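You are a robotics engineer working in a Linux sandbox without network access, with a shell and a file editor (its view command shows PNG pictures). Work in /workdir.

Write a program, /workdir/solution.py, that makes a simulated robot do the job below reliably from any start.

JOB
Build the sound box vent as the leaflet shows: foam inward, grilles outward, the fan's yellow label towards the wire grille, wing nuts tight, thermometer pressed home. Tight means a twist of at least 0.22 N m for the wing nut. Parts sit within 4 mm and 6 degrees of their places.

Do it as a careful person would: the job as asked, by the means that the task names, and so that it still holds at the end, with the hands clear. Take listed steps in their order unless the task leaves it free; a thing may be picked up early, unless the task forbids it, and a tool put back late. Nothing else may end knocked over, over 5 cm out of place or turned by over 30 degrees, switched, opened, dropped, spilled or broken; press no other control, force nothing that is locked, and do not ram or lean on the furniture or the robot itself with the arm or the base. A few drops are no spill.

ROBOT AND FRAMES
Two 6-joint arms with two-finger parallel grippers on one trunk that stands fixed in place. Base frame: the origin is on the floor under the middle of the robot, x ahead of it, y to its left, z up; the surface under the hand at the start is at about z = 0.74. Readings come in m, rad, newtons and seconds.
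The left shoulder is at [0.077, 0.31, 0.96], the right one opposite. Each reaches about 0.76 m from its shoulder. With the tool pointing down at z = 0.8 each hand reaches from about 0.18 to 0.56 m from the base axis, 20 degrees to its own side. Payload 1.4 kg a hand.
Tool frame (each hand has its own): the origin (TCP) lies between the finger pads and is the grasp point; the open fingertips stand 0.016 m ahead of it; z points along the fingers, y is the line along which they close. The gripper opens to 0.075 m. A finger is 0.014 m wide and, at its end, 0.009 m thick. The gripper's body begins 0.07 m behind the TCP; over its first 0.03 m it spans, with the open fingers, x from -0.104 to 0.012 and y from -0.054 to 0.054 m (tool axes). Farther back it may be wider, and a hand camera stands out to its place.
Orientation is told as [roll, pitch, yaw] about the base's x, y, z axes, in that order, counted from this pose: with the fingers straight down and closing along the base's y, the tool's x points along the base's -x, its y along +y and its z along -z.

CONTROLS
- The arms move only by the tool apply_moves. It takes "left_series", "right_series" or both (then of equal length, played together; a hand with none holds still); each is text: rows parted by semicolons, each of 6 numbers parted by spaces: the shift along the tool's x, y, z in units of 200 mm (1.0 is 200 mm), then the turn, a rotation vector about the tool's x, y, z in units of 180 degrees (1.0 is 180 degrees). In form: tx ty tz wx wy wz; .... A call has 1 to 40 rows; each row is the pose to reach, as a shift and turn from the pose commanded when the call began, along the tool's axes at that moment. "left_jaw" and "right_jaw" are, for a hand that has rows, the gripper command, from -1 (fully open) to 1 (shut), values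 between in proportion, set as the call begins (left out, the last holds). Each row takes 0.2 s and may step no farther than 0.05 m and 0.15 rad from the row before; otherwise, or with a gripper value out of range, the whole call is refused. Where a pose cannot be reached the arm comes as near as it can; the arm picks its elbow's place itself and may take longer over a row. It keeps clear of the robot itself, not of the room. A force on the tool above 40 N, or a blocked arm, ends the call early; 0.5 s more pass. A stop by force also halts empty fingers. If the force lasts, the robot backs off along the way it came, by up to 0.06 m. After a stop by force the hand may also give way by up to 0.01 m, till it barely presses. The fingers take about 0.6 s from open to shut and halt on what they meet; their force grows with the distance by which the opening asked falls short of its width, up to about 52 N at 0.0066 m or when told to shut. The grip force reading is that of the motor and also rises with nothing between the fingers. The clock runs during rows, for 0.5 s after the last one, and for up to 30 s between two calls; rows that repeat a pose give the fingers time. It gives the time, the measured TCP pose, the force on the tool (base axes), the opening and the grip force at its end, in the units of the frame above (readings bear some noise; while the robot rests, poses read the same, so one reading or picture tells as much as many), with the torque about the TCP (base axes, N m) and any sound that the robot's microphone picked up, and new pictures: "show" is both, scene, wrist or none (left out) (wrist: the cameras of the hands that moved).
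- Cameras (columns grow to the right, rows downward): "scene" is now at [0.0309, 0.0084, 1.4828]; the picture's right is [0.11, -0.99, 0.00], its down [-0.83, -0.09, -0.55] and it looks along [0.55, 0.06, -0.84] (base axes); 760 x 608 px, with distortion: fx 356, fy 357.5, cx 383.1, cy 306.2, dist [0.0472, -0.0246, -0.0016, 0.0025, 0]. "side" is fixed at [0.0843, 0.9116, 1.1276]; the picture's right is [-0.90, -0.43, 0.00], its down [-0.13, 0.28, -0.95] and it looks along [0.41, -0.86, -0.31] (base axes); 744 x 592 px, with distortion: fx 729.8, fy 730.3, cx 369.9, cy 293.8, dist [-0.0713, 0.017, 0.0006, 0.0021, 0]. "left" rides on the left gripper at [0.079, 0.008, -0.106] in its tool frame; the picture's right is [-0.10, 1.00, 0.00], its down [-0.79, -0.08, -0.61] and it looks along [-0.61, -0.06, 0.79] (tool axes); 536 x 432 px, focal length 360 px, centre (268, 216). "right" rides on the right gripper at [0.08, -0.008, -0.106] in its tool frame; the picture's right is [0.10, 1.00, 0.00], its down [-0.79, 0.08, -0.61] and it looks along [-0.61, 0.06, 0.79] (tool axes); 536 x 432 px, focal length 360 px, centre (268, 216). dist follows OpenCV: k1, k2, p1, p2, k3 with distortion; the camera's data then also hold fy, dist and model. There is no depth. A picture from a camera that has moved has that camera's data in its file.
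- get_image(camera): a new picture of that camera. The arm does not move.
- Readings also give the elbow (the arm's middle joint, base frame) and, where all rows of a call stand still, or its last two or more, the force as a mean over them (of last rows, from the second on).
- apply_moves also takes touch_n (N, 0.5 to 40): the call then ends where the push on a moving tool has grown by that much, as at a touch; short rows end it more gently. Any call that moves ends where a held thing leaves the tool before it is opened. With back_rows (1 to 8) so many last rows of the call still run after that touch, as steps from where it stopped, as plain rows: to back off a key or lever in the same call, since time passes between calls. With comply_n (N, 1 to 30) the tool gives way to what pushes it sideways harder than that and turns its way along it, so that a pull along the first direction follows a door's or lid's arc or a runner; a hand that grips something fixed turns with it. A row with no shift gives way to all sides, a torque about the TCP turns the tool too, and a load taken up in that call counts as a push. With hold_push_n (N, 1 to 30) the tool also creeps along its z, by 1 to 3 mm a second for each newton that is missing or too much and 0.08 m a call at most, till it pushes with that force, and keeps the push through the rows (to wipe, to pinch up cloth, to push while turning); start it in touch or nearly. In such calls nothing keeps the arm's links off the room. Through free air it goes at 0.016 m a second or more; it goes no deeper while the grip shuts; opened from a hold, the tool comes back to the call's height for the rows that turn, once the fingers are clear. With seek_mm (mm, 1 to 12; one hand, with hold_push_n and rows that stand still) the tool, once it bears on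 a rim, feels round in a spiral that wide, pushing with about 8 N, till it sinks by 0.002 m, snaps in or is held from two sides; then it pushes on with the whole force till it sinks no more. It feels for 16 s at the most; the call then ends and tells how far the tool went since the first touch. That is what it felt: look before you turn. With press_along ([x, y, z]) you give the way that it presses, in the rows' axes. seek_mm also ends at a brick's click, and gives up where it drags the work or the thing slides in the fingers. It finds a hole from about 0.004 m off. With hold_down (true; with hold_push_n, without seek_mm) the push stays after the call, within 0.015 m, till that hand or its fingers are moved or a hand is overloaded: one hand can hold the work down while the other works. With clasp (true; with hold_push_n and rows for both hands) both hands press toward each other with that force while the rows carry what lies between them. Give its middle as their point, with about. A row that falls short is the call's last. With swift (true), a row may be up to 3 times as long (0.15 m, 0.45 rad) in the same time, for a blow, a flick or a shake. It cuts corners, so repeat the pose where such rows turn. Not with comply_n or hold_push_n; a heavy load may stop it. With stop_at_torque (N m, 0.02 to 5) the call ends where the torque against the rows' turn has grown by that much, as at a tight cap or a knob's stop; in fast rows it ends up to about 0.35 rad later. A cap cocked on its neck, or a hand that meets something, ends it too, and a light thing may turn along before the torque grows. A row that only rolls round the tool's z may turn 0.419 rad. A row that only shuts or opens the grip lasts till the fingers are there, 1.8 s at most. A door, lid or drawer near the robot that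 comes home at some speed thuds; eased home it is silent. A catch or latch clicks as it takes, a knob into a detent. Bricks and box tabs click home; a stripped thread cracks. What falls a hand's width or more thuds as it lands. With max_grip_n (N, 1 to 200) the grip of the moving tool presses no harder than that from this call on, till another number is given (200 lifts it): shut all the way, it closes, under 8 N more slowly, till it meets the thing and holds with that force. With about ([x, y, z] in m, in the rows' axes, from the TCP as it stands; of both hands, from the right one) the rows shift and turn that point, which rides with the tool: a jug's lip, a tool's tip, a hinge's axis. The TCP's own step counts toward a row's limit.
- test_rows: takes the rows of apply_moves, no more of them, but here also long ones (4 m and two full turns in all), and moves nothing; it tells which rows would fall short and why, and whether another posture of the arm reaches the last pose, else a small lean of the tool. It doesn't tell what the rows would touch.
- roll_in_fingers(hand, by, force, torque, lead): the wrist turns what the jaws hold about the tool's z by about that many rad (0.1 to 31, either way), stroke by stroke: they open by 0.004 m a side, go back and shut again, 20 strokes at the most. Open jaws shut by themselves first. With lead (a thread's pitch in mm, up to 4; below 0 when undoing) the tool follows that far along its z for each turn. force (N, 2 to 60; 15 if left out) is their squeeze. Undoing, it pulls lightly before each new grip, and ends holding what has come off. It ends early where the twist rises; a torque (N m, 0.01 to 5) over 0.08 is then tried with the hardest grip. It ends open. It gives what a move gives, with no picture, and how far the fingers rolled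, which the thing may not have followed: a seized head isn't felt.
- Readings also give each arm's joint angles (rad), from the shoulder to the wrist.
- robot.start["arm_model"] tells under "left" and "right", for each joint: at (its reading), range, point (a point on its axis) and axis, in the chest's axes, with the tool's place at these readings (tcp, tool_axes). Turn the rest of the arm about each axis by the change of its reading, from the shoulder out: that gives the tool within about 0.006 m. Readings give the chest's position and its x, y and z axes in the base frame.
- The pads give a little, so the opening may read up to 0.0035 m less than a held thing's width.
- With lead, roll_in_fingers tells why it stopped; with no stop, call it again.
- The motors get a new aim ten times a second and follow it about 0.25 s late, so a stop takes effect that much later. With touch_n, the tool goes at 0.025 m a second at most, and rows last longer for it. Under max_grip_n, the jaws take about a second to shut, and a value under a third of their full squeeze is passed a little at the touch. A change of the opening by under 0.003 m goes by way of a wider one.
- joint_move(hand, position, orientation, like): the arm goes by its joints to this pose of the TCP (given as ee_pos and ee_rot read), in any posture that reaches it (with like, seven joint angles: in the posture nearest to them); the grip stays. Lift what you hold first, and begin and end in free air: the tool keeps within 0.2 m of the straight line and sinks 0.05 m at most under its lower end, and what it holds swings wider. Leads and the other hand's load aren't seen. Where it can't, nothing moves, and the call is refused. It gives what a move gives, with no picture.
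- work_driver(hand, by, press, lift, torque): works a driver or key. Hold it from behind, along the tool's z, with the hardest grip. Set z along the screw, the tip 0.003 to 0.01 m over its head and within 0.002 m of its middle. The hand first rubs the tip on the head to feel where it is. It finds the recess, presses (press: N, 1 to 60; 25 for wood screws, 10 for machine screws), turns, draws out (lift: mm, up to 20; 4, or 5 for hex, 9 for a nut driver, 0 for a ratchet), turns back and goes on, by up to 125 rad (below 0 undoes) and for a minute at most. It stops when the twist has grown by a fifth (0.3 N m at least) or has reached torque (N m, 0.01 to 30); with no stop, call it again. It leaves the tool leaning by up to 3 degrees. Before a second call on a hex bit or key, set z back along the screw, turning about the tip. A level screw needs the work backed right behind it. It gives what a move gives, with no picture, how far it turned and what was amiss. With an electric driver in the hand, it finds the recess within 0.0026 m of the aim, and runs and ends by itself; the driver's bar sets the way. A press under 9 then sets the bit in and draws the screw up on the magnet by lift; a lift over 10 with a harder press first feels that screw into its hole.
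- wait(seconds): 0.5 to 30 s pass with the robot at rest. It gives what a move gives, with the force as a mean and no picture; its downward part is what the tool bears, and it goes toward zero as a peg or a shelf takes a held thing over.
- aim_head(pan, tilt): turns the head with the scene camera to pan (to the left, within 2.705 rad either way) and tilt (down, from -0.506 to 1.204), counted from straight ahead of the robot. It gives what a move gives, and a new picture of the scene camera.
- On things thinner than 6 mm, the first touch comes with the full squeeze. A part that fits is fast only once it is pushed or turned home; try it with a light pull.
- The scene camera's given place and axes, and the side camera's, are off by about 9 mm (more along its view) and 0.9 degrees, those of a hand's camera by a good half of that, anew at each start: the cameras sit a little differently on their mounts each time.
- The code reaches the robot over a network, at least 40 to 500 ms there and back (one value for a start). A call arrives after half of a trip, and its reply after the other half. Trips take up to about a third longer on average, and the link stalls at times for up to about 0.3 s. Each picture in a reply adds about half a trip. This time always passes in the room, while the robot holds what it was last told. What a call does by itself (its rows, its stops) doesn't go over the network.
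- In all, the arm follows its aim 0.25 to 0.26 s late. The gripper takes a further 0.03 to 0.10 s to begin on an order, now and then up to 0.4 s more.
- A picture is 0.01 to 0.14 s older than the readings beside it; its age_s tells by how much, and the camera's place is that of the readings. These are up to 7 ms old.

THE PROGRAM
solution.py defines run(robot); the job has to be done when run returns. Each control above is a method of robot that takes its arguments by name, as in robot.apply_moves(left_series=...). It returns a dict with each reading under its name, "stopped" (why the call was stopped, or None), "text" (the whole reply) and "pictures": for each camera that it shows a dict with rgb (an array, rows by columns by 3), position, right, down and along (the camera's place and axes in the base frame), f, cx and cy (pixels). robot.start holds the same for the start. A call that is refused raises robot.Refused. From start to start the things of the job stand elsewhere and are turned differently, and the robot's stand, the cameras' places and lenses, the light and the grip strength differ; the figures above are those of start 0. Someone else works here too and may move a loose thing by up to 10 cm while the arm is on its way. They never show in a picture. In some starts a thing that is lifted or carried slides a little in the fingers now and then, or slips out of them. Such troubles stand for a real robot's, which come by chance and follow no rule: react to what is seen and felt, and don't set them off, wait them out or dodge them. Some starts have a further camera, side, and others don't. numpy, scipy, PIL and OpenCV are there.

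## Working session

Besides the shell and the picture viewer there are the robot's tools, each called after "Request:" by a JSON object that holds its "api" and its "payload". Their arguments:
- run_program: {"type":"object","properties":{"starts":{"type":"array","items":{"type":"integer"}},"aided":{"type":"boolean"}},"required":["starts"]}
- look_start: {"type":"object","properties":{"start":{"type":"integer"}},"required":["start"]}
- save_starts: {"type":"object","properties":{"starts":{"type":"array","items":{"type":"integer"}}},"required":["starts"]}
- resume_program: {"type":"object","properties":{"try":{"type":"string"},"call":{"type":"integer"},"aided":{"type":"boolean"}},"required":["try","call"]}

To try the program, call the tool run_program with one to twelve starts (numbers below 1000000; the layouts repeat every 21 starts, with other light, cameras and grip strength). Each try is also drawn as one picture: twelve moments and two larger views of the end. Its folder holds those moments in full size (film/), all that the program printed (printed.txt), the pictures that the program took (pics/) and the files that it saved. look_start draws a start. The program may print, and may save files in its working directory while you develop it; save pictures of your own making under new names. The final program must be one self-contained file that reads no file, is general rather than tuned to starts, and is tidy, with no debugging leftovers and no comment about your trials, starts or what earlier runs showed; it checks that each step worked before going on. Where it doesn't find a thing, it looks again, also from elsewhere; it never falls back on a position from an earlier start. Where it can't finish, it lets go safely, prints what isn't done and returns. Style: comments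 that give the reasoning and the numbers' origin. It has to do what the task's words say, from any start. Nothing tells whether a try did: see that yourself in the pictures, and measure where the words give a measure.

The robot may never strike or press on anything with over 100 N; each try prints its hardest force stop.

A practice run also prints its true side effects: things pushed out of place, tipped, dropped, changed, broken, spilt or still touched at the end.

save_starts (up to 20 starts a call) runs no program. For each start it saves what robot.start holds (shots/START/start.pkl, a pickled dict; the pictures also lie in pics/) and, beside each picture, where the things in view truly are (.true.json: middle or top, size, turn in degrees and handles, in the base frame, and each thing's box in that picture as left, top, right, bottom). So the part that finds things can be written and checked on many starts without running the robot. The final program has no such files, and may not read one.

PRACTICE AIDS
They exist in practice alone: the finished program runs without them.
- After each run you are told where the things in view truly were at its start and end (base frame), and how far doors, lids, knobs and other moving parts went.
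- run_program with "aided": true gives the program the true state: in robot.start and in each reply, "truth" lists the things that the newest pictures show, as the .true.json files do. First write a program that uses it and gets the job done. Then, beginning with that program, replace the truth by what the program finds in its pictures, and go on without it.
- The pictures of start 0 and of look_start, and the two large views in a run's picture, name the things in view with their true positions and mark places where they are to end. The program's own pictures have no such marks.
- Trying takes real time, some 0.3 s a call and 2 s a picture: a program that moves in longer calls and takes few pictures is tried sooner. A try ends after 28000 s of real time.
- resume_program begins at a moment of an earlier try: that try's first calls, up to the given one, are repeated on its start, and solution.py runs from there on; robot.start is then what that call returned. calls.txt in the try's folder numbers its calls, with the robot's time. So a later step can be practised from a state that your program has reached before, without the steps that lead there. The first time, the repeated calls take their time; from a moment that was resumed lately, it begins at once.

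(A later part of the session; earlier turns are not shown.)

```bash
cd /workdir; sed -n 241,460p dev/k6.py; cat dev/k7.py
```

```text
        raise Trouble(f"the {thing.name} does not go home")

    def put(self, arm, seat):
        """Put the held thing in its seat, let go, and see that it is there."""
        thing = arm.held
        self.lower(arm, seat, self.other(arm) if thing.name == "lid" else None)
        self.let_go(arm, seat.parent, SEATED)
        if seat.depth:
            thing.put(seat.parent, seat.T, spread(1, 2, 1, 1))
        else:
            thing.put(None, pose([*thing.pose[:2, 3], seat.pose[2, 3]], seat.pose[:3, :3]), np.zeros(6))
            thing.loosen(spread(2, 0.3, 0.3, 4), True)
        self.sight(arm, thing)
        say("   lies", gap(seat.pose, thing.pose)[:3] * 1e3, gap(seat.pose, thing.pose)[3:] / DEG)
        tell(self, thing)  # DEV
        if seat.depth:
            if not sits(thing, seat.pose, spread(4, 3.5 + 20 * (thing.name == "thermometer"), 6, 6)):
                raise Trouble(f"the {thing.name} does not sit right")
            thing.put(seat.parent, seat.T, SEATED)

    def hand_over(self, giver, taker, grip, air):
        thing = giver.held
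        self.travel(giver, air @ inv(thing.pose) @ giver.pose)
        self.sight_held(giver)
        taker.jaw = opening_for(grip.width)
        self.drive(taker, taker.solve(thing.pose @ grip.pose @ up(-0.06))[0])
        for back in (0.03, 0.015):
            picture = self.glance(taker)
            share = fit(self.world, picture, giver.fingers + [thing], 0.3, tries=150)
            say("   met", share)
            snap(self, picture, thing)  # DEV
            if share < 0.3:
                raise Trouble("the hands do not find each other")
            taker.home_in(thing.pose @ grip.pose @ up(-back), 0.002, tries=2)
        taker.home_in(thing.pose @ grip.pose, 0.0012, tries=3)
        self.close(taker, thing, grip)
        giver.held = None
        giver.set_jaw(opening_for(giver.width))
        giver.glide(giver.pose @ up(-0.05))

    def overview(self):
        for arm in self.arms.values():
            self.park(arm)
        return self.rig.picture("scene")

    def examine(self, thing, point, seats, attempt):
        """Look for a thing near a point from close by. A fair match has to show again in a second view."""
        earlier = None
        for look in range(3):
            arm = self.arms["left" if point[1] > 0 else "right"]
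            # A standing panel is seen aslant, so that its face shows.
            face = thing.pose[:3, 1] * (thing.name in SEATS and abs(thing.pose[2, 1]) < 0.3)
            along = face * np.sign(face @ (point - arm_root(arm.name))) - Z
            self.view(arm, point, min(0.19 + thing.shape.radius, 0.32) + 0.05 * (attempt > 0 and not look), along, 0.15 * bool(attempt + look))
            picture, saved = self.glance(arm, thing), self.world.save()
            merit = self.room.find(picture, thing, point, seats, askew=attempt > 0)
            snap(self, picture, thing)  # DEV
            if merit < 0.4:
                self.world.restore(saved)
                return False
            point = middle(thing)
            plain = picture.inside(picture.project(point), 30) and (
                thing.name != "fan" or abs(unit(point - picture.camera.pose[:3, 3]) @ thing.pose[:3, 1]) > 0.3)
            if plain and (merit > 1.5 or earlier is not None and sits(thing, earlier, spread(8, 6, 15, 15))):
                tell(self, thing)  # DEV
                return True
            earlier = thing.pose
        return False

    def locate(self, thing, seats=()):
        """Find a thing anew: where it was last; else where the head thinks it sees it; else all over the table."""
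        last, tried = middle(thing), []
        spots = self.room.on_table(patch(last, 1.2, 0.2), 0.0)
        spots = sorted((spot for spot in spots if spot[0] < 0.8 and abs(spot[1]) < 0.7), key=lambda spot: np.linalg.norm(spot - last[:2]))
        points = [last, None, last, None, None] + [np.append(spot, TABLE_Z + 0.03) for spot in spots[1:]]
        for attempt, point in enumerate(points):
            if point is None:
                if self.room.find(self.overview(), thing, None, seats, tried) < 0.3:
                    continue
                point = middle(thing)
            with contextlib.suppress(Trouble):
                if self.examine(thing, point, seats, attempt):
                    thing.sure = True
                    return
            tried.append(point)
            thing.put(None, NOWHERE, np.zeros(6))
        thing.put(None, pose(last), np.zeros(6))
        raise Trouble(f"the {thing.name} cannot be found")

    def review(self):
        """See with the head whether someone has moved a board."""
        picture = self.overview()
        for board in (self.room.things[kind][0] for kind in BOARDS):
            if not board.parent:
                saved, before = self.world.save(), board.pose
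                merit = self.room.find(picture, board, middle(board))
                if merit < 0.8 or np.linalg.norm(middle(board) - carry(before, board.shape.centre)) < 0.015:
                    self.world.restore(saved)

    def recover(self):
        """After trouble: open a hand that has lost its load, and lift both hands clear. Returns the hand that still holds."""
        for arm in self.arms.values():
            if arm.held and arm.width < arm.held_width - 0.004:
                x, y = middle(arm.held)[:2]
                arm.held.put(None, flat_pose(x, y, self.room.ground(np.array([[x, y]]), arm.held)[0], yaw_of(arm.held.pose)), np.zeros(6))
                arm.held = None
            if not arm.held and arm.jaw == 0:
                arm.set_jaw(opening_for(max(arm.width, 0.02)))
            if arm.pose[2, 3] < 0.93:
                arm.lift(0.04, learn=False)
        return next((arm for arm in self.arms.values() if arm.held), None)

    def bring(self, thing, goals, finish=None):
        """Bring a thing to one of the goals, whatever regrips, searches and new tries that takes."""
        holder, troubles = None, 0
        for _ in range(2 * TRIES):
            try:
                if not holder and not thing.sure:
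                    self.locate(thing, goals)
                    for seat in goals:
                        if thing.parent is seat.parent and np.allclose(thing.T, seat.T):
                            return seat
                planner = Planner(self.room, thing, holder, variety=min(troubles, 3))
                leg = planner.leg(goals) or planner.leg(goals, self.rests(thing))
                if leg:
                    arm, grip, seat = leg
                    if not holder:
                        self.pick(arm, thing, grip)
                    if seat in goals:
                        (finish or self.put)(arm, seat)
                        return seat
                    self.put(arm, seat)
                    holder = None
                    continue
                meeting = planner.meeting(goals)
                if not meeting:
                    troubles += 2
                    raise Trouble("no way to bring the " + thing.name)
                giver, grip, taker, other_grip, air = meeting
                if not holder:
                    self.pick(giver, thing, grip)
                self.hand_over(giver, taker, other_grip, air)
                holder = taker
            except Trouble as trouble:
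                say("  TROUBLE", trouble, self.rig.robot.n)
                troubles += 1
                if troubles >= TRIES:
                    raise
                with contextlib.suppress(Trouble):
                    self.recover()
                    if troubles % 2 == 0 or "place" in str(trouble):
                        self.review()
                holder, thing.sure = next((arm for arm in self.arms.values() if arm.held), None), False
        raise Trouble(f"the {thing.name} could not be put in its place")

    def rests(self, thing):
        """Places where a thing can be put down to be gripped anew: slots, where a panel stands safest, and level free spots."""
        room, kind, around = self.room, thing.name, self.room.obstacles([thing])
        if kind == "lid":
            return []
        seats = [Seat(board, T, TAB * MM) for board, T in room.slots(kind)] if kind in SEATS else []
        spares = clearance(boxes([(np.array([up(0.011) @ seat.pose for seat in seats]).reshape(-1, 4, 4), thing.shape)]), around)
        seats = [seat for seat, spare in zip(seats, spares) if spare > 0.0015]
        spots = room.on_table(patch(np.array([0.42, 0]), 0.7, 0.025), 0.06)
        far = np.min([np.linalg.norm(spots - arm_root(hand)[:2], axis=1) for hand in SIDE], 0)
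        spots, far = spots[far < 0.54], far[far < 0.54]
        levels = room.ground(spots, thing)
        on_floor = np.abs(levels - room.things["floor"][0].pose[2, 3]) < 0.005
        on_floor &= np.abs(spots - room.things["floor"][0].pose[:2, 3]).max(1) < 0.17
        ways = attitudes(kind, 0)
        ways = ways[:1] + [way for way in ways[1:] if kind in SEATS and abs(way[2, 0]) > 0.9 and thing.pose[2, 2] < 0.5]
        for way in ways:
            poses = sweep([way], spots, np.arange(0, 360, 360 if kind == "buffer" else 20) * DEG).reshape(len(spots), -1, 4, 4)
            poses[..., 2, 3] += levels[:, None]
            # All that it stands on must be level for 25 mm around, and nothing may stand within 25 mm of it.
            corners = carry(way, thing.shape.corners)
            reach = np.linalg.norm(corners[corners[:, 2] < 0.005, :2], axis=1).max() + 0.025
            level = np.all([np.abs(room.ground(spots + reach * heading(a)[:2], thing) - levels) < 0.002 for a in range(0, 360, 45)], 0)
            free = clearance(boxes([(up(0.025) @ poses.reshape(-1, 4, 4), thing.shape)]), around).reshape(len(spots), -1) > 0.024
            free &= (level & ~on_floor)[:, None]
            # Spots 8 cm apart are enough to choose from: the roomy ones, at an easy reach.
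            rank = 1 + free.mean(1) + 10 * clearance(boxes([(up(0.07) @ poses[:, 0], thing.shape)]), around, 0.07) - 4 * np.abs(far - 0.36)
            rank *= free.any(1)
            while rank.max() > 0:
                k = rank.argmax()
                seats += [Seat(room.table, inv(room.table.pose) @ T, cost=1.5) for T in poses[k, free[k]]]
                rank[np.linalg.norm(spots - spots[k], axis=1) < 0.08] = 0
        return seats

    def drag(self, thing, x, ys, force=200):
        """Slide a board towards the robot, to the nearest free place from x on, and square it to the base."""
        start, around = thing.pose, self.room.obstacles([thing])
        around = around[0][1:], around[1][1:]
        spare = min(0.008, clearance(boxes([(start[None], thing.shape)]), around)[0] - 0.001)
        goals = []
        for x, y in itertools.product(np.arange(x, start[0, 3] - 0.01, 0.01), ys):
            T = flat_pose(x, y, start[2, 3], math.copysign(math.pi / 2, yaw_of(start)))
            way = start @ nudge(np.linspace(0, 1, 12)[:, None] * gap(start, T))
            if clearance(boxes([(way, thing.shape)]), around).min() > spare:
                goals.append(Seat(self.room.table, inv(self.room.table.pose) @ T, cost=40 * x + 10 * abs(y - ys[0])))
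        say("  plan drag", start[:2, 3] * 1e3, spare, len(goals), [goal.pose[:2, 3] * 1e3 for goal in goals[:2]])
        leg = goals and Planner(self.room, thing, dragging=True).leg(goals)
        if not leg:
            raise Trouble(f"the {thing.name} cannot be drawn nearer")
        arm, grip, goal = leg
        self.take(arm, thing, grip, force)
        for _ in range(2):
            arm.glide(goal.pose @ inv(thing.pose) @ arm.pose, learn=False)
        self.let_go(arm, None, np.zeros(6))
        thing.put(None, flat_pose(*thing.pose[:2, 3], start[2, 3], yaw_of(thing.pose)), spread(3, 0.3, 0.05, 2))
        self.view(arm, thing.pose[:3, 3], 0.3)
        self.sight(arm, thing)
        thing.sure = True
        tell(self, thing)  # DEV


PITCH = 0.001


class Job(Hands):
    def survey(self):
        for name, arm in self.arms.items():
            raised = up(max(0, 0.97 - arm.pose[2, 3])) @ arm.pose
            arm.follow([ik(name, raised)[0], ik(name, park_pose(name))[0]], jaw=OPENING)
        self.rig.call("aim_head", pan=0.0, tilt=0.95)
        self.room.survey(self.rig.picture("scene"))
        self.floor, self.lid = self.room.things["floor"][0], self.room.things["lid"][0]

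    def calibrate(self):
        for name in ("right", "left"):
            arm = self.arms[name]
            for point, far in ((self.floor.pose[:3, 3], 0.34), (self.room.things["tray" if name == "right" else "rack"][0].pose[:3, 3], 0.3)):
                self.view(arm, point, far)
                self.glance(arm)

    def draw_near(self):
        x, y = self.floor.pose[:2, 3]
        if x > 0.39:
            self.drag(self.floor, 0.37, [y, y - 0.01, y + 0.01])

    def seats(self, kind, k, both=False):
        x, y, yaw = SEATS[kind][k]
        return [Seat(self.floor, place(x, y, yaw + a), TAB * MM, -0.003 * (kind == "wall")) for a in ((0, 180) if both else (0,))]

    def panel(self, kind, k):
        self.bring(self.room.things[kind][k], self.seats(kind, k, kind in ("baffle", "filter")))

    def wall(self, k):
        near = min(self.seats("wall", 0) + self.seats("wall", 1), key=lambda seat: seat.pose[0, 3] * (1 - 2 * k))
        self.bring(self.room.things["wall"][k], [near])

    def close_lid(self):
        self.locate(self.lid)
        seat = Seat(self.floor, place(0, 0, 0, TALL), (STUD_TOP - TALL) * MM)
        for _ in range(3):
            if Planner(self.room, self.lid).leg([seat]):
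                break
            y = self.lid.pose[1, 3]
            self.drag(self.lid, 0.5, [y + math.copysign(d, y) for d in (0.04, 0.02, 0, -0.02)], 6)
        self.bring(self.lid, [seat])

    def studs(self, kind, height, twist=0.0):
        """Seats on each stud that waits for such a part, with the part's foot that high above the floor."""
        def bears(part, at):
            return any(thing.parent is self.floor and np.allclose(thing.T[:2, 3] / MM, at, atol=20) for thing in self.room.things[part])

        return [Seat(self.floor, place(*at, yaw, height), (STUD_TOP - height) * MM, twist=twist)
                for at in STUDS if not bears(kind, at) and (kind == "buffer" or bears("buffer", at))
                for yaw in range(0, 360, 20 if twist else 360)]

    def buffer(self, k):
        self.bring(self.room.things["buffer"][k], self.studs("buffer", TALL + LID))

    def nut(self, k):
        # A nut slides 6.5 mm on to its stud before the thread takes.
        self.bring(self.room.things["nut"][k], self.studs("nut", STUD_TOP - 6.5, -math.pi), self.screw_on)

    def screw_on(self, arm, seat):
        """Set the held nut on its stud and run it down in half turns, the open fingers going back round the wings."""
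        nut = arm.held
        self.lower(arm, seat)
        axis, grip, travel = pose(nut.pose[:3, 3]), arm.pose, seat.T[2, 3] - (TALL + LID + 8) * MM
        nut.put(self.floor, seat.T, SEATED)
        arm.held = None

        def stroke(angles, drops, rows, **options):
            share = np.linspace(0, 1, rows + 1)[1:]
            turns = flat_pose(0, 0, -np.interp(share, (0, 1), drops), np.interp(share, (0, 1), angles))
            reply = arm.follow(list(arm.solve(axis @ turns @ inv(axis) @ grip)[0]), learn=False, swift=rows < 24, **options)
            d = gap(axis @ turns[-1] @ inv(axis) @ grip, arm.pose)
            say("   stroke", rows, reply["t"], d[:3] * 1e3, d[3:] / DEG, arm.force, np.array(reply[arm.name + "_wrist_torque"]) * 100, arm.width * 1e3)
            return reply

        for count in range(24):
            drop = min(count * PITCH / 2, travel)
            reply = stroke((0, -math.pi), (drop + 0.001, drop + 0.0015), 12 if count < 7 else 24, stop_at_torque=0.3)
            twist = reply[arm.name + "_wrist_torque"][2]
            angle = -((yaw_of(grip @ inv(arm.pose)) + 0.5) % (2 * math.pi) - 0.5)
            if reply["stopped"] and twist > 0.3:
                break
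            arm.set_jaw(0.056)
            stroke((angle, 0), (drop, drop), 10)
            arm.set_jaw(0)
            if arm.width < 0.008:
                raise Trouble("the fingers have lost the nut")
        else:
            raise Trouble("the nut does not get tight")
        say("   tight", count, angle / DEG, twist)
        nut.put(self.floor, up(-travel) @ seat.T @ flat_pose(0, 0, 0, angle), spread(0.5, 1.5, 1, 10))
        arm.relax()
        arm.set_jaw(0.056)
        arm.lift(0.035)
        self.sight(arm, nut)
        say("   lies", (inv(self.floor.pose) @ nut.pose)[:3, 3] * 1e3)
        tell(self, nut)  # DEV

    def thermometer(self):
        """Stand its stem in the lid's hole, as deep as the grip allows, and push it home with the fingertips."""
        thing, home = self.room.things["thermometer"][0], place(*PROBE_HOLE, 0, LID)
        self.bring(thing, [Seat(self.lid, place(*PROBE_HOLE, yaw, LID + out), (30 - out) * MM, cost=out / 10)
                           for out in (8, 18) for yaw in range(0, 360, 30)])
        thing.loosen(spread(0, 5, 0, 0))
        tips = self.lid.pose @ home @ up(0.0098) @ np.array([tip_pinch(heading(a), tilt) for a in range(0, 360, 20) for tilt in (0, 12, 24)])
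        for push in (0.015, 0.028, 0.04):
            options = [(strain(np.minimum(*arm.solve(up(np.array([[-push], [0.04]])) @ tips)[1])) - 3 * tips[:, 2, 2] * -1, arm) for arm in self.arms.values()]
            cost, arm = min(options, key=lambda option: option[0].min())
            grip = inv(self.lid.pose) @ tips[cost.argmin()]
            arm.jaw = 0.002
            self.travel(arm, up(0.04) @ self.lid.pose @ grip)
            self.glance(arm, thing)
            arm.home_in(up(0.025) @ self.lid.pose @ grip, 0.002, tries=2)
            arm.glide(up(-push) @ self.lid.pose @ grip, step=0.005, learn=False)
            say("   pushed", gap(self.lid.pose @ grip, arm.pose)[:3] * 1e3, arm.force)
            arm.relax()
            arm.lift(0.04)
            thing.put(self.lid, home, spread(0.5, 4, 1, 0))
            self.view(arm, middle(thing), 0.2, [1, 0, -0.7])
            self.sight(arm, thing)
            say("   lies", thing.T[:3, 3] * 1e3)
            if thing.T[2, 3] - home[2, 3] < 0.0025:
                return
        raise Trouble("the thermometer does not go home")

    def steps(self):
        P = functools.partial
        return [self.survey, self.calibrate, self.draw_near] + [P(self.panel, "baffle", k) for k in (2, 1, 0)] + [
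            P(self.panel, "fan", 0), P(self.panel, "filter", 0), P(self.panel, "louvre", 0), P(self.panel, "grille", 0),
            P(self.wall, 0), P(self.wall, 1), self.close_lid] + [
            P(self.buffer, k) for k in range(4)] + [P(self.nut, k) for k in range(4)] + [self.thermometer]
```

View /workdir/start0/pics/000_scene.png

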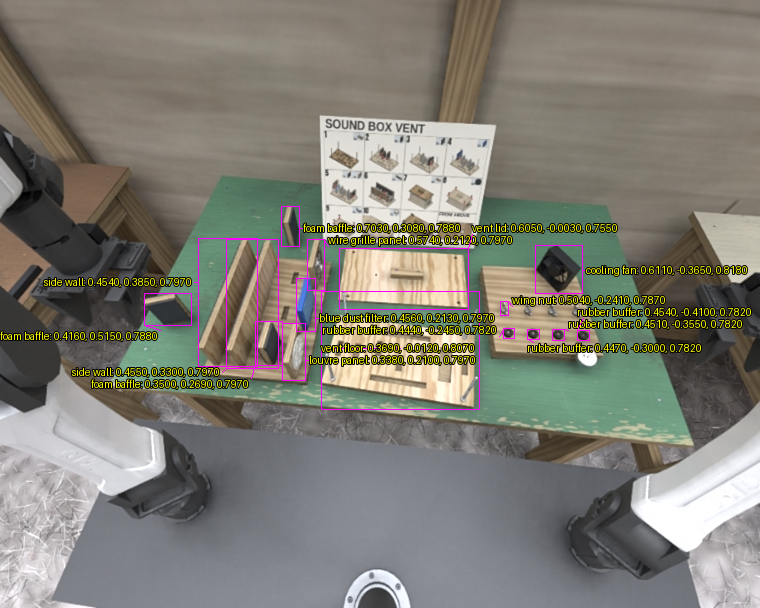

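```bash
cd /workdir; ls runs/; cat dev/mock.py; cat dev/e11.py; cat dev/see.py; cat dev/lib.py; cat dev/brief.sh; cat dev/mockall.sh mockall.sh 2>/dev/null
```

```text
003_start20
004_start0
005_start0
006_start13
006_start3
007_start4
008_start42
008_start43
008_start44
008_start45
008_start46
008_start47
008_start48
008_start49
008_start50
008_start51
008_start52
009_start47
010_start42
010_start47
011_start47
012_start47
013_start49
014_start45
014_start49
015_start42
016_start24
016_start34
017_start24
018_start24
018_start34
019_start63
019_start64
019_start65
019_start68
019_start70
019_start71
019_start76
019_start82
020_start45
020_start55
# kinematic dry run of the whole job on true layouts: python mock.py verbose layouts...
exec(open('/workdir/dev/lib.py').read()); exec(open('/workdir/dev/truth.py').read())
V=int(sys.argv[1]); _s=say; L=[]
def say(*a):
    if V>1 or 'TROUBLE' in a[0] or V and ('plan' in a[0] or 'meeting' in a[0]): _s(*a)
import types
def tell(*a): pass
class R:
    n=0
    def __init__(s,l): s.start=pickle.load(open(f'/workdir/shots/{l}/start.pkl','rb'))
def setq(arm,q,w=None):
    arm.q=np.array(q); arm.command=arm.q.copy()
    if w is not None: arm.width=w
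    for node,T in zip(arm.links+[arm.hand],arm_links(arm.name,arm.q)): node.read=T
    for node,side in zip(arm.fingers,(1,-1)): node.read=pose([0,side*arm.width/2,0])
def follow(arm,path,learn=True,jaw=None,**o):
    R.n+=1; R.rows+=len(path)+4
    if jaw: arm.jaw=jaw
    setq(arm,path[-1],jaw if jaw else None); return {'stopped':'stop_at_torque' in o,'t':0,arm.name+'_wrist_torque':[0,0,1]}
Arm.follow=follow; Arm.relax=lambda a:0; Arm.seek=lambda a:0
def set_jaw(a,w,**o): a.jaw=w; setq(a,a.q,w or a.want); R.n+=1; R.rows+=6
Arm.set_jaw=set_jaw
_close=Hands.close
def close(s,arm,thing,grip,force=200): arm.want=grip.width; _close(s,arm,thing,grip,force); L.append(thing.name[:3]+arm.name[0].upper())
Hands.close=close
Hands.review=lambda s:0; Hands.glance=lambda s,*a: types.SimpleNamespace(share=1); Hands.confirm=lambda s,*a: True; Hands.overview=lambda s: None
_find=Room.find; Room.find=lambda s,*a: 3; fit=lambda *a,**k: 1
def locate(s,thing,seats=()):
    thing.sure=True
    arm=s.arms["left" if middle(thing)[1] > 0 else "right"]; s.view(arm,middle(thing),min(0.19 + thing.shape.radius, 0.32))
Hands.locate=locate
SEED=int(os.environ.get('SEED',0)); ONLY=eval(os.environ.get('ONLY','None'))
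TH={0:(.385,-.407,3),1:(.432,-.422,0),2:(.507,-.584,0),3:(.555,-.283,1),4:(.556,-.447,0),5:(.66,-.27,0),6:(.69,-.17,0),7:(.5,-.58,0),8:(.745,-.259,0),10:(.675,-.222,0),13:(.342,-.305,1),16:(.72,-.2,0),19:(.73,-.25,0)}
def build(l):
    job=Job(R(l)); room=job.room; D=layout(l)
    pic=Picture(job.rig.robot.start['pictures']['scene'],job.rig.head); job.rig.head.read=camera_pose(job.rig.robot.start['pictures']['scene']); room.find_table(pic)
    for a in job.arms.values(): setq(a,ik(a.name,park_pose(a.name))[0]); a.camera.T=np.eye(4)
    def P(t,z): return flat_pose(*t['centre'][:2],z,t['yaw']*DEG)
    rack=room.add('rack',None,P(D['blue dust filter'][0],.758)); b=np.array([t['centre'] for t in D['rubber buffer']]); c=b.mean(0); d=b[b[:,1].argmax()]-b[b[:,1].argmin()]
    tray=room.add('tray',None,flat_pose(*c[:2],.778,math.atan2(d[1],d[0])-math.pi/2)@pose([.075,0,0]))
    for board,C in((rack,RACKED),(tray,ON_TRAY)):
        for n,pl in C.items():
            for at in pl: room.add(n,board,place(*at))
    job.floor=room.add('floor',None,P(D['vent floor'][0],.758)); job.lid=room.add('lid',None,P(D['vent lid'][0],.74))
    room.add('leaflet',None,flat_pose(job.lid.pose[0,3]+.115,job.lid.pose[1,3]+.07,.74,0)@pose(R=turn(1,LEAFLET_LEAN)))
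    for n,k in(('fan','cooling fan'),('baffle','foam baffle')):
        for t in D[k]:
            T=P(t,0)@pose(R=turn(0,t['tilt']*DEG))@pose(R=turn(2,math.pi*(n=='fan'))); T[:3,3]=t['centre']-T[:3,:3]@SHAPES[n].centre; room.add(n,None,T)
    rnd=np.random.default_rng(l+SEED); at=TH.get(l) or (*(tray.pose@pose([[.17,.06,0],[0,-.17,0],[.21,0,0]][l%3]))[:2,3],0)
    T=flat_pose(0,0,0,rnd.uniform(0,7))@attitudes('thermometer')[at[2]]; T[:2,3]+=at[:2]-carry(T,SHAPES['thermometer'].centre)[:2]
    room.add('thermometer',None,T)
    return job
_meet=Planner.meeting
def meeting(s,goals):
    r=_meet(s,goals)
    if not r:
        for seat in [None]+goals[:2]:
            print('   why',s.thing.name,(seat.pose if seat else s.thing.pose)[:3,3],[[(int(np.isfinite(s.costs(a,seat,e)).sum())) for e in(0,1)] for a in s.arms])
        pickle.dump((s,goals),open('/workdir/tmp/why.pkl','wb')) if 0 else 0
        raise Stop("no way for the "+s.thing.name)
    return r
class Stop(Exception): pass
Planner.meeting=meeting
_bring=Hands.bring
def tele(s,thing,goals,finish=None): thing.put(goals[0].parent,goals[0].T,SEATED); thing.sure=True
def upto(l,n):
    job=build(l); Hands.bring=tele
    for k,step in list(enumerate(job.steps()))[2:n]:
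        if k==12: tele(job,job.lid,[Seat(job.floor,place(0,0,0,TALL))])
        elif k==2:
            try: step()
            except Trouble as e: print('drag',e)
        else: step()
    Hands.bring=_bring; return job
if __name__=='__main__' and len(sys.argv)>2:
  for l in map(int,sys.argv[2:]):
    R.n=R.rows=0; job=upto(l,ONLY[0] if ONLY else 0); L.clear(); t=time.time(); bad=[]
    for k,step in list(enumerate(job.steps()))[ONLY[0] if ONLY else 1:ONLY[1] if ONLY else None]:
        saved=job.world.save()
        try: step()
        except (Trouble,Stop) as e:
            bad.append((k,str(e)))
            for a in job.arms.values(): a.held=None; setq(a,ik(a.name,park_pose(a.name))[0])
            if 2<k<21:
                job.world.restore(saved); Hands.bring=tele
                tele(job,job.lid,[Seat(job.floor,place(0,0,0,TALL))]) if k==12 else step()
                Hands.bring=_bring
    print(l,' '.join(L),bad,'calls',R.n,'rows',R.rows,'cpu %.0f'%(time.time()-t),flush=True)
_steps = Job.steps
Job.steps = lambda s: [_steps(s)[k] for k in (0, 1, 2, 10, 11, 12, 13, 14, 17, 18, 21)]
# see.py run scale cols n[:x0,y0,x1,y1] ...  overlays of snapshots
exec(open('/workdir/dev/lib.py').read())
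ims=[];sc=float(sys.argv[2])
for a in sys.argv[4:]:
    p=a.split(':'); r=sys.argv[1]
    if '/' in p[0]: r,p[0]=p[0].split('/')
    job,pic,arm=load_snap(r,int(p[0])); im=draw(job.world,pic,job.room.at_rest()+(arm.fingers if arm else []),sc)
    if arm: im=flip(im)
    if len(p)>1: x0,y0,x1,y1=[int(int(v)*sc) for v in p[1].split(',')]; im=im[y0:y1,x0:x1].copy()
    cv2.putText(im,p[0],(4,16),0,.6,(0,0,255),2); ims.append(im)
sheet(ims,int(sys.argv[3]),'/workdir/tmp/a.png')
# loads the pieces into one namespace, plus drawing helpers
import os,pickle,json,glob,sys
for _k in sorted(glob.glob('/workdir/dev/k[0-9].py')): exec(compile(open(_k).read(),_k,'exec'))
np.set_printoptions(suppress=True,linewidth=170,precision=3)
def cam_pose(p): 
    R=np.stack([p['right'],p['down'],p['along']],1); u,_,v=np.linalg.svd(R); return pose(p['position'],u@v)
def read_pose(o,h): return pose(o[h+'_ee_pos'],Rotation.from_euler('xyz',o[h+'_ee_rot']).as_matrix()@DOWN)
def draw(world,pic,things,sc=2,rot=None,col=(0,255,255),im=None):
    if im is None: im=cv2.resize(np.clip(pic.rgb,0,255).astype(np.uint8)[...,::-1],None,fx=sc,fy=sc,interpolation=cv2.INTER_CUBIC)
    s=world.outline(pic,things,3)
    for p in s['pixel']:
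        x,y=((p+.5)*sc-.5).round().astype(int); im[y,x]=col
        if sc>=2: im[y,min(x+1,im.shape[1]-1)]=col
    return im
def sheet(ims,cols,out):
    H=max(i.shape[0] for i in ims);W=max(i.shape[1] for i in ims); rows=(len(ims)+cols-1)//cols
    o=np.zeros((rows*H,min(cols,len(ims))*W,3),np.uint8)
    for k,i in enumerate(ims): o[k//cols*H:k//cols*H+i.shape[0],k%cols*W:k%cols*W+i.shape[1]]=i
    cv2.imwrite(out,o)
def flip(im): return im[::-1,::-1].copy()
def bundle(views,builders,par,free,rounds=3,prior=3.,first_tries=100,verbose=True):
    """views: list of (world,pic,things); builders: {node name: f(par)->list of solids}"""
    free=list(free); par=dict(par); p0=np.array([par[k] for k in free],float)
    covs=[v[0].cov.copy() for v in views]; T0=[[n.T.copy() for n in v[0].nodes] for v in views]
    for it in range(rounds):
        shapes={k:Shape(*f(par)) for k,f in builders.items()}
        dC={}
        for k,f in builders.items():
            base=np.vstack([c for _,c in f(par)]); dC[k]=np.stack([(np.vstack([c for _,c in f({**par,p:par[p]+.01})])-base)*100*MM for p in free],-1)
        H=np.eye(len(free))/prior**2; g=-(np.array([par[k] for k in free])-p0)/prior**2; qs=[];rs=[]
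        for (w,pic,things),cov,Ts in zip(views,covs,T0):
            for n in w.nodes:
                if n.name in shapes: n.shape=shapes[n.name]
            w.cov=cov.copy() if it==0 else cov*1.0
            q=fit(w,pic,things,tries=first_tries if it==0 else 1,spacing=5); qs.append(q)
            if q<=0: continue
            s=dict(w.last); s['pixel']=pic.project(s['X'])
            push=np.stack([((pic.project(s["X"]+1e-5*e)-s["pixel"])*s["across"]).sum(1) for e in np.eye(3)],1)*1e5
            Jp=np.zeros((len(push),len(free)))
            for num in np.unique(s['owner']):
                n=w.nodes[num]
                if n.name not in shapes: continue
                m=s['owner']==num; X=carry(inv(n.pose),s['X'][m]); e=n.shape.edges; d=e[:,1]-e[:,0]
                t=np.clip(((X[:,None]-e[:,0])*d).sum(2)/(d*d).sum(1),0,1); k=np.linalg.norm(X[:,None]-e[:,0]-t[...,None]*d,axis=2).argmin(1); t=t[np.arange(len(X)),k]
                i=[np.linalg.norm(e[k,j][:,None]-n.shape.corners,axis=2).argmin(1) for j in(0,1)]
                dX=(1-t)[:,None,None]*dC[n.name][i[0]]+t[:,None,None]*dC[n.name][i[1]]
                Jp[m]=np.einsum('ij,ijk->ik',push[m]@n.pose[:3,:3],dX)
            val,vec=np.linalg.eigh(cov); Lc=vec[:,val>1e-14]*np.sqrt(val[val>1e-14])
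            A=w.slopes(pic,s)@Lc; wt=np.exp(-.5*(s['off']/1.5)**2)*(s['found']>.05)*s['length']/20/.25
            r=s['off']; Haa=(A.T*wt)@A+np.eye(A.shape[1]); Hap=(A.T*wt)@Jp; K=np.linalg.solve(Haa,Hap)
            H+=(Jp.T*wt)@Jp-Hap.T@K; g+=(Jp.T*wt)@r-K.T@((A.T*wt)@r); rs.append(np.sqrt(wt@r**2/wt.sum()))
        d=np.linalg.solve(H,g)
        for k,v in zip(free,d): par[k]+=v
        if verbose: print('round',it,'q %.3f'%np.mean(qs),'rms %.3f'%np.mean(rs),'step %.2f'%np.abs(d).max())
    sd=np.sqrt(np.diag(np.linalg.inv(H)))
    if verbose: print(', '.join('%s %.2f(%.2f)'%(k,par[k],e) for k,e in zip(free,sd)))
    return par
class Fake:
    def __init__(s,log): s.start=log[0][2]
def say(*a): print(*[round(float(x),2) if isinstance(x,(float,np.floating)) else np.round(x,2) if isinstance(x,tuple) else x for x in a])
_say=say
exec(open('/workdir/dev/xlog.py').read()); 
def say(*a): print(*map(_f,a))
def snap(*a): pass
def rundir(r): return glob.glob('/workdir/runs/%s*'%r)[0]
def load_snap(r,n):
    d=rundir(r); cam,data,b=pickle.load(open(f'{d}/snap_{n:03d}.pkl','rb')); job=loads(b)
    if 'rgb' in data: data['rgb']=cv2.imdecode(data['rgb'],1)
    else: data['rgb']=cv2.imread(sorted(glob.glob(f'{d}/pics/*.png'))[6+sorted(glob.glob(f'{d}/snap*')).index(f'{d}/snap_{n:03d}.pkl')])[...,::-1].copy()
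    return job,Picture(data,job.arms[cam].camera if cam in job.arms else job.rig.head),job.arms.get(cam)
def load_state(r,n): return loads(pickle.load(open(f'{rundir(r)}/state_{n:03d}.pkl','rb'))[1])
def refresh(job):
    for n in job.world.nodes:
        if n.shape is not None and n.name not in SHAPES and n.shape.material.max()>=10 and not hasattr(n.shape,'ok'):
            n.shape.ok=1
            if n.name in('link','hand','camera','finger') and n.shape.material.max()==10: n.shape.material=np.where(n.shape.material==10,OTHER,n.shape.material)
    return job
#!/bin/bash
grep -E "^==|TROUBLE|plan|!!|lies|Error|width|sought|meeting" runs/$1*/out.txt | cut -c1-${2:-170}
#!/bin/bash
# mockall.sh verbose layouts...
cd /workdir; export OMP_NUM_THREADS=1 OPENBLAS_NUM_THREADS=1; V=$1; shift
printf '%s\n' "$@" | xargs -P2 -I{} sh -c "python dev/mock.py $V {} > tmp/mock_{}.txt 2>&1"
for l in "$@"; do tail -1 tmp/mock_$l.txt | cut -c1-330; done
```

```bash
cd /workdir; grep -n -E "stroke|tight|== |TROUBLE|down|sought|width" runs/020_start45/out.txt | sed -n 1,400p | cut -c1-170 | awk 'NR>60' | head -120
```

```text
329:   down 19.81 [3.5 -2.4 19.8] [-0.1 -0.4 -0.1] [0.5 1.1 12.7]
330:   sought 20.31 [2.3 -2.6 20.3] [1.3 2.9 -0.7] [-0.5 0.7 2.8]
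335:   down 19.87 [1.3 -2.1 19.9] [0.0 0.1 0.1] [1.2 1.0 11.7]
336:   sought 20.29 [0.1 -2.2 20.3] [1.1 3.0 0.7] [-0.6 -0.6 1.5]
337:  TROUBLE the buffer does not go home 388
343:   down 19.43 [-0.1 -0.8 19.4] [0.1 0.2 0.0] [1.1 -0.2 11.2]
344:   sought 20.21 [-0.3 -0.4 20.2] [0.9 3.2 -0.0] [-0.1 -0.9 2.7]
349:   down 16.45 [-1.4 -0.3 16.4] [0.3 0.1 0.2] [1.2 0.9 1.8]
350:   down -3.87 [-1.2 -0.3 -3.9] [0.5 0.2 0.0] [0.2 -0.6 1.0]
356:  TROUBLE the buffer is not where it was 411
369:  TROUBLE no way to bring the buffer 418
380:  TROUBLE the buffer is not where it was 424
395:   width 0.0197 0.022 grip off [0.0 1.5 -1.1] [-0.4 0.1 -0.2]
400:   down 12.09 [0.3 2.1 12.1] [0.7 -0.1 0.1] [0.1 -0.9 1.8]
401:   down -3.16 [0.2 3.3 -3.2] [0.7 -0.0 -0.1] [-1.1 -0.4 0.8]
407:  TROUBLE the buffer is not where it was 451
408:== FAILED 7 the buffer is not where it was
409:== step 8 (0) call 451 cpu 288.89 t 1180.20
416:   width 0.0132 0.014 grip off [0.9 -0.1 -0.2] [0.1 0.0 -0.0]
422:  TROUBLE the nut does not show in the fingers 461
429:  TROUBLE the nut does not show in the fingers 464
440:  TROUBLE the nut does not show in the fingers 469
447:  TROUBLE the nut does not show in the fingers 472
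458:  TROUBLE the nut does not show in the fingers 477
465:   down -0.02519 [-0.2 -1.2 -0.0] [-0.3 -0.0 -0.1] [-0.2 0.1 5.5]
466:   stroke 12 1288.40 [2.3 -0.3 1.0] [-1.2 0.4 -2.9] [-2.2 0.7 -1.9] [-7.0 5.0 4.0] 13.20
467:   stroke 10 1292.40 [-0.6 -0.2 -0.6] [0.9 -0.0 3.5] [-2.8 0.3 -0.7] [-6.0 -2.0 -2.0] 56.10
468:   stroke 12 1297.10 [1.1 -0.4 -2.6] [-0.7 0.7 -3.4] [-1.7 1.5 0.3] [-3.0 7.0 2.0] 13.20
469:   stroke 10 1301.40 [0.5 -0.7 0.0] [0.9 0.1 3.8] [-1.6 1.6 -1.5] [-4.0 -4.0 1.0] 55.90
470:   stroke 12 1306.10 [2.3 -0.5 -2.7] [-0.6 1.0 -3.3] [-1.8 1.1 1.9] [2.0 -2.0 5.0] 13.40
471:   stroke 10 1310.10 [-1.2 -1.8 0.0] [0.8 0.1 3.5] [-1.4 0.7 -0.9] [-3.0 -1.0 -4.0] 55.90
472:   stroke 12 1314.80 [1.8 -0.6 -2.7] [-0.5 0.7 -3.1] [-1.4 0.1 1.2] [5.0 -1.0 5.0] 13.20
473:   stroke 10 1319.00 [-1.0 -1.3 -0.3] [0.4 0.0 1.8] [-1.9 1.0 -0.5] [-4.0 -4.0 0.0] 56.60
474:   stroke 12 1323.60 [1.6 -0.3 -2.3] [-0.5 0.7 -3.4] [-2.3 0.6 -0.1] [1.0 3.0 2.0] 13.10
475:   stroke 10 1327.70 [0.2 -1.9 -1.1] [1.0 0.2 3.6] [-2.0 1.0 -1.3] [-1.0 2.0 -1.0] 56.40
476:   stroke 12 1332.30 [2.2 -0.2 -2.9] [-0.6 1.1 -3.4] [-1.8 1.2 1.6] [-1.0 -2.0 5.0] 13.10
477:   stroke 10 1336.50 [-0.3 -1.2 -0.0] [0.9 0.1 3.4] [-2.8 2.0 -0.6] [-4.0 0.0 1.0] 56.40
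478:   stroke 12 1341.10 [2.4 -0.2 -3.2] [-0.3 0.9 -3.2] [-2.2 0.0 1.3] [3.0 -7.0 2.0] 12.70
479:   stroke 10 1345.40 [-0.2 -0.9 -0.6] [1.0 0.1 3.5] [-1.4 1.1 -1.2] [-3.0 0.0 -4.0] 55.90
480:   stroke 24 1352.60 [1.7 -0.4 -2.6] [-0.3 0.5 -1.7] [-2.1 1.3 0.4] [-8.0 -13.0 8.0] 12.60
481:   stroke 10 1356.90 [-0.4 -0.1 0.3] [1.1 0.1 3.6] [-2.6 1.4 -1.2] [-3.0 -1.0 -1.0] 56.10
482:   stroke 24 1364.20 [1.3 -0.5 -3.1] [-0.4 0.4 -1.7] [-1.1 0.7 0.6] [2.0 10.0 4.0] 12.50
483:   stroke 10 1368.20 [-1.0 -2.0 -0.2] [0.8 -0.0 3.5] [-1.7 1.2 -0.5] [-3.0 -2.0 1.0] 55.70
484:   stroke 24 1375.50 [1.2 -0.5 -2.4] [-0.3 0.5 -1.9] [-3.1 1.2 0.4] [-4.0 -13.0 7.0] 12.60
485:   stroke 10 1379.80 [-0.1 -2.0 -0.3] [0.9 0.1 3.7] [-1.5 0.3 -0.5] [-3.0 4.0 0.0] 56.30
486:   stroke 24 1387.10 [1.7 -0.5 -2.7] [-0.4 0.7 -1.7] [-2.9 1.5 0.4] [-4.0 -19.0 6.0] 12.20
487:   stroke 10 1391.10 [-0.2 -0.8 -0.3] [0.9 -0.0 3.6] [-2.9 0.7 -1.5] [-4.0 -4.0 -2.0] 56.00
488:   stroke 24 1398.30 [1.7 -0.8 -2.8] [-0.0 0.6 -1.9] [-4.4 0.7 0.3] [1.0 -29.0 8.0] 12.40
489:   stroke 10 1402.40 [-0.3 -0.9 -0.5] [0.8 0.2 3.5] [-1.8 0.9 0.1] [-4.0 -1.0 -2.0] 55.70
491:   stroke 24 1405.80 [-7.4 -1.7 -0.1] [-41.5 -2.0 -157.8] [-0.2 0.1 2.8] [4.0 12.0 -22.0] 12.70
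492:   stroke 10 1410.10 [-0.7 -0.3 0.1] [-0.7 0.1 -1.8] [-2.3 0.9 -0.9] [-2.0 1.0 0.0] 55.70
494:   stroke 24 1413.80 [-8.0 -2.1 0.3] [-40.6 -2.0 -155.9] [-0.3 0.7 0.9] [-2.0 11.0 -30.0] 12.60
495:   stroke 10 1418.40 [-0.2 -1.3 0.0] [-0.3 0.2 -1.9] [-1.6 0.1 -0.3] [0.0 -1.0 -6.0] 55.70
497:   stroke 24 1422.40 [-8.3 -2.6 1.1] [-39.9 -2.0 -153.4] [-1.0 1.1 1.9] [4.0 15.0 -19.0] 12.90
498:   stroke 10 1426.50 [-0.9 -1.5 0.0] [-0.3 0.0 -1.2] [-2.3 0.7 -0.1] [-3.0 -2.0 0.0] 56.10
500:   stroke 24 1430.40 [-7.7 -3.2 0.6] [-39.4 -1.7 -150.7] [0.1 1.4 2.4] [0.0 10.0 -26.0] 12.70
501:   stroke 10 1434.50 [-0.3 -0.8 0.4] [-0.9 -0.0 -1.7] [-1.4 1.1 -0.9] [-5.0 -2.0 -4.0] 55.80
503:   stroke 24 1438.30 [-7.7 -4.6 0.7] [-38.3 -1.4 -148.5] [-1.3 0.9 0.9] [11.0 7.0 -32.0] 12.30
504:   stroke 10 1442.50 [-0.8 -1.0 -0.3] [-1.0 0.2 -2.4] [-1.5 0.7 -0.6] [-6.0 -2.0 1.0] 56.40
506:   stroke 24 1446.30 [-7.1 -4.8 -0.2] [-37.0 -0.9 -142.7] [-0.1 1.9 1.2] [7.0 10.0 -33.0] 12.20
507:   stroke 10 1450.60 [-0.3 -0.3 0.5] [-1.1 0.0 -2.9] [-1.9 0.8 -0.8] [0.0 -2.0 -3.0] 56.00
509:   stroke 24 1453.60 [-9.0 -1.1 1.3] [-44.1 -3.2 -170.7] [-1.3 0.4 1.0] [6.0 3.0 1.0] 12.60
510:   stroke 10 1458.10 [-0.7 -0.4 0.4] [-1.1 -0.2 -1.2] [-2.7 0.1 -0.7] [1.0 0.0 -1.0] 56.50
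512:   stroke 24 1461.10 [-8.4 -0.9 1.0] [-44.8 -2.0 -171.5] [-1.1 -0.1 -0.1] [2.0 1.0 1.0] 12.50
513:   stroke 10 1465.10 [-1.4 -1.0 -0.6] [-0.8 -0.2 -0.9] [-1.5 -0.2 -0.9] [-1.0 -2.0 0.0] 55.90
515:   stroke 24 1468.00 [-13.0 -0.9 1.3] [-42.3 -1.6 -170.0] [-2.4 -0.2 -0.6] [-6.0 1.0 -31.0] 2.70
516:   stroke 10 1472.30 [-6.2 -0.9 0.9] [-1.5 -1.6 -3.2] [-1.8 0.1 -0.7] [-4.0 -4.0 2.0] 55.90
518:   stroke 24 1476.70 [-2.3 -4.6 -1.4] [-37.1 -0.2 -136.2] [0.6 1.4 3.7] [0.0 4.0 -24.0] 12.50
519:   stroke 10 1481.10 [-0.1 -1.0 -0.8] [-0.2 0.1 -2.3] [-2.0 1.2 -0.8] [-8.0 -1.0 -4.0] 55.90
520:  TROUBLE the fingers have lost the nut 572
530:== step 9 (1) call 578 cpu 346.13 t 1505.20
537:  TROUBLE the nut is not where it was 581
548:  TROUBLE the nut is not where it was 587
562:  TROUBLE the nut is not where it was 595
572:  TROUBLE the nut is not where it was 602
586:  TROUBLE the nut is not where it was 610
597:  TROUBLE the nut is not where it was 617
611:  TROUBLE the nut is not where it was 625
612:== FAILED 9 the nut is not where it was
613:== step 10  call 625 cpu 404.97 t 1756.30
623:   width 0.0372 0.0395 grip off [-0.5 -2.3 -1.9] [0.3 -0.0 -0.4]
629:  TROUBLE the thermometer does not show in the fingers 640
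635:   down 24.03 [0.2 4.7 24.0] [1.3 0.1 0.0] [0.0 -0.4 2.5]
637:   sought 20.45 [-1.5 28.1 20.0] [10.0 0.8 -0.1] [-0.4 -0.4 2.1]
642:  TROUBLE the thermometer does not show in the fingers 653
652:  TROUBLE the thermometer does not show in the fingers 658
658:  TROUBLE the thermometer does not show in the fingers 661
668:  TROUBLE the thermometer does not show in the fingers 666
674:  TROUBLE the thermometer does not show in the fingers 669
684:  TROUBLE the thermometer does not show in the fingers 674
685:== FAILED 10 the thermometer does not show in the fingers
699:    self.lower(arm, seat, self.other(arm) if thing.name == "lid" else None)
```

```bash
cd /workdir; ls runs/020_start45 | grep -v -E "snap|state" ; cat runs/020_start45/printed.txt | head; python - <<'E'
import pickle,numpy as np
L=pickle.load(open('runs/020_start45/log.pkl','rb'))
for n,name,k,o in L:
    if 525<=n<=545:
        print(n,name,{a:(b if len(str(b))<30 else len(b.split(';'))) for a,b in k.items()},o.get('t'),o.get('stopped'),np.round(o.get('right_joint angles',[0]),3),o.get('right_wrist_torque'),o.get('right_grip_width'))
print([o['text'] for n,name,k,o in L if o.get('stopped') and 'torque' in o['stopped']][0])
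E
```

```text
calls.txt
film
film.png
log.pkl
out.txt
pics
printed.txt
solution.py
525 apply_moves {'swift': False, 'stop_at_torque': 0.3, 'left_series': 25} 1387.1 None [-0.735  0.03   0.     1.585  1.403  1.56  -0.244] [0.01, 0.0, 0.01] 0.0746
526 apply_moves {'left_jaw': -0.4933333333333334, 'left_series': 2} 1388.4 None [-0.735  0.03   0.     1.585  1.403  1.56  -0.244] [0.01, 0.0, 0.0] 0.0746
527 apply_moves {'swift': True, 'left_series': 10} 1391.1 None [-0.735  0.03   0.     1.585  1.403  1.56  -0.244] [0.03, -0.02, 0.03] 0.0746
528 apply_moves {'left_jaw': 1.0, 'left_series': 2} 1392.6 None [-0.735  0.028  0.     1.585  1.403  1.56  -0.244] [0.0, -0.01, -0.02] 0.0746
529 apply_moves {'swift': False, 'stop_at_torque': 0.3, 'left_series': 25} 1398.3 None [-0.735  0.028  0.     1.585  1.403  1.56  -0.244] [0.0, 0.03, -0.04] 0.0746
530 apply_moves {'left_jaw': -0.4933333333333334, 'left_series': 2} 1399.7 None [-0.735  0.028  0.     1.585  1.403  1.56  -0.244] [0.0, -0.03, -0.01] 0.0746
531 apply_moves {'swift': True, 'left_series': 10} 1402.4 None [-0.735  0.028  0.     1.585  1.403  1.56  -0.244] [-0.02, 0.01, 0.0] 0.0746
532 apply_moves {'left_jaw': 1.0, 'left_series': 2} 1403.9 None [-0.735  0.028  0.     1.585  1.403  1.56  -0.244] [-0.02, 0.0, -0.02] 0.0746
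533 apply_moves {'swift': False, 'stop_at_torque': 0.3, 'left_series': 25} 1405.8 stopped in row 4 (left hand): the torque grew by the amount asked; the commanded pose is now the measured one [-0.735  0.028  0.     1.585  1.403  1.56  -0.244] [0.0, -0.01, 0.0] 0.0746
534 apply_moves {'left_jaw': -0.4933333333333334, 'left_series': 2} 1407.2 None [-0.735  0.028  0.     1.585  1.403  1.56  -0.244] [0.01, 0.01, 0.01] 0.0746
535 apply_moves {'swift': True, 'left_series': 10} 1410.1 None [-0.735  0.028  0.     1.585  1.403  1.56  -0.244] [0.03, -0.02, 0.0] 0.0746
536 apply_moves {'left_jaw': 1.0, 'left_series': 2} 1411.6 None [-0.735  0.028  0.     1.585  1.403  1.56  -0.244] [0.0, 0.0, 0.0] 0.0746
537 apply_moves {'swift': False, 'stop_at_torque': 0.3, 'left_series': 25} 1413.8 stopped in row 6 (left hand): the torque grew by the amount asked; the commanded pose is now the measured one [-0.735  0.028  0.     1.585  1.403  1.56  -0.244] [-0.01, 0.02, -0.01] 0.0746
538 apply_moves {'left_jaw': -0.4933333333333334, 'left_series': 2} 1415.6 None [-0.735  0.028  0.     1.585  1.403  1.56  -0.244] [0.02, 0.0, 0.02] 0.0746
539 apply_moves {'swift': True, 'left_series': 10} 1418.4 None [-0.735  0.028  0.     1.585  1.403  1.56  -0.244] [-0.01, -0.02, 0.03] 0.0746
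540 apply_moves {'left_jaw': 1.0, 'left_series': 2} 1420.0 None [-0.735  0.028  0.     1.585  1.403  1.56  -0.244] [0.01, -0.01, -0.04] 0.0746
541 apply_moves {'swift': False, 'stop_at_torque': 0.3, 'left_series': 25} 1422.4 stopped in row 6 (left hand): the torque grew by the amount asked; the commanded pose is now the measured one [-0.735  0.028  0.     1.585  1.403  1.56  -0.244] [0.04, 0.01, 0.0] 0.0746
542 apply_moves {'left_jaw': -0.4933333333333334, 'left_series': 2} 1423.7 None [-0.735  0.028  0.     1.585  1.403  1.56  -0.244] [0.04, -0.03, -0.03] 0.0746
543 apply_moves {'swift': True, 'left_series': 10} 1426.5 None [-0.735  0.028  0.     1.585  1.403  1.56  -0.244] [0.02, 0.03, -0.01] 0.0746
544 apply_moves {'left_jaw': 1.0, 'left_series': 2} 1428.0 None [-0.735  0.028  0.     1.585  1.403  1.56  -0.244] [0.01, 0.0, -0.01] 0.0746
545 apply_moves {'swift': False, 'stop_at_torque': 0.3, 'left_series': 25} 1430.4 stopped in row 7 (left hand): the torque grew by the amount asked; the commanded pose is now the measured one [-0.735  0.028  0.     1.585  1.403  1.56  -0.244] [0.03, -0.02, 0.01] 0.0746
t: 1405.8
left_ee_pos: [0.313, 0.2438, 0.8789]
left_ee_rot: [0.025, -0.248, 1.026]
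left_wrist_force: [-0.2, 0.1, 2.8]
left_wrist_torque: [0.04, 0.12, -0.22]
left_grip_width: 0.0127
left_grasp_force: 55.7
left_joint angles: [0.216, 0.028, 0.0, 2.187, 0.869, 1.813, 1.239]
left_elbow: [0.0886, 0.296, 1.224]
right_ee_pos: [0.2485, -0.4825, 1.0293]
right_ee_rot: [-0.019, -0.124, -0.489]
right_wrist_force: [0.1, -0.3, 0.2]
right_wrist_torque: [0.0, -0.01, 0.0]
right_grip_width: 0.0746
right_grasp_force: 0.1
right_joint angles: [-0.735, 0.028, 0.0, 1.585, 1.403, 1.56, -0.244]
right_elbow: [0.0818, -0.3134, 1.2249]
left joints allow a turn about the tool's z of: [3.491, -0.698]
chest position: [-0.0, -0.0, 0.96]
chest axes: [[1.0, 0.0, 0.0], [0.0, 1.0, 0.0], [0.0, 0.0, 1.0]]
head pan, tilt: [0.0, 0.949]
stopped in row 4 (left hand): the torque grew by the amount asked; the commanded pose is now the measured one
```

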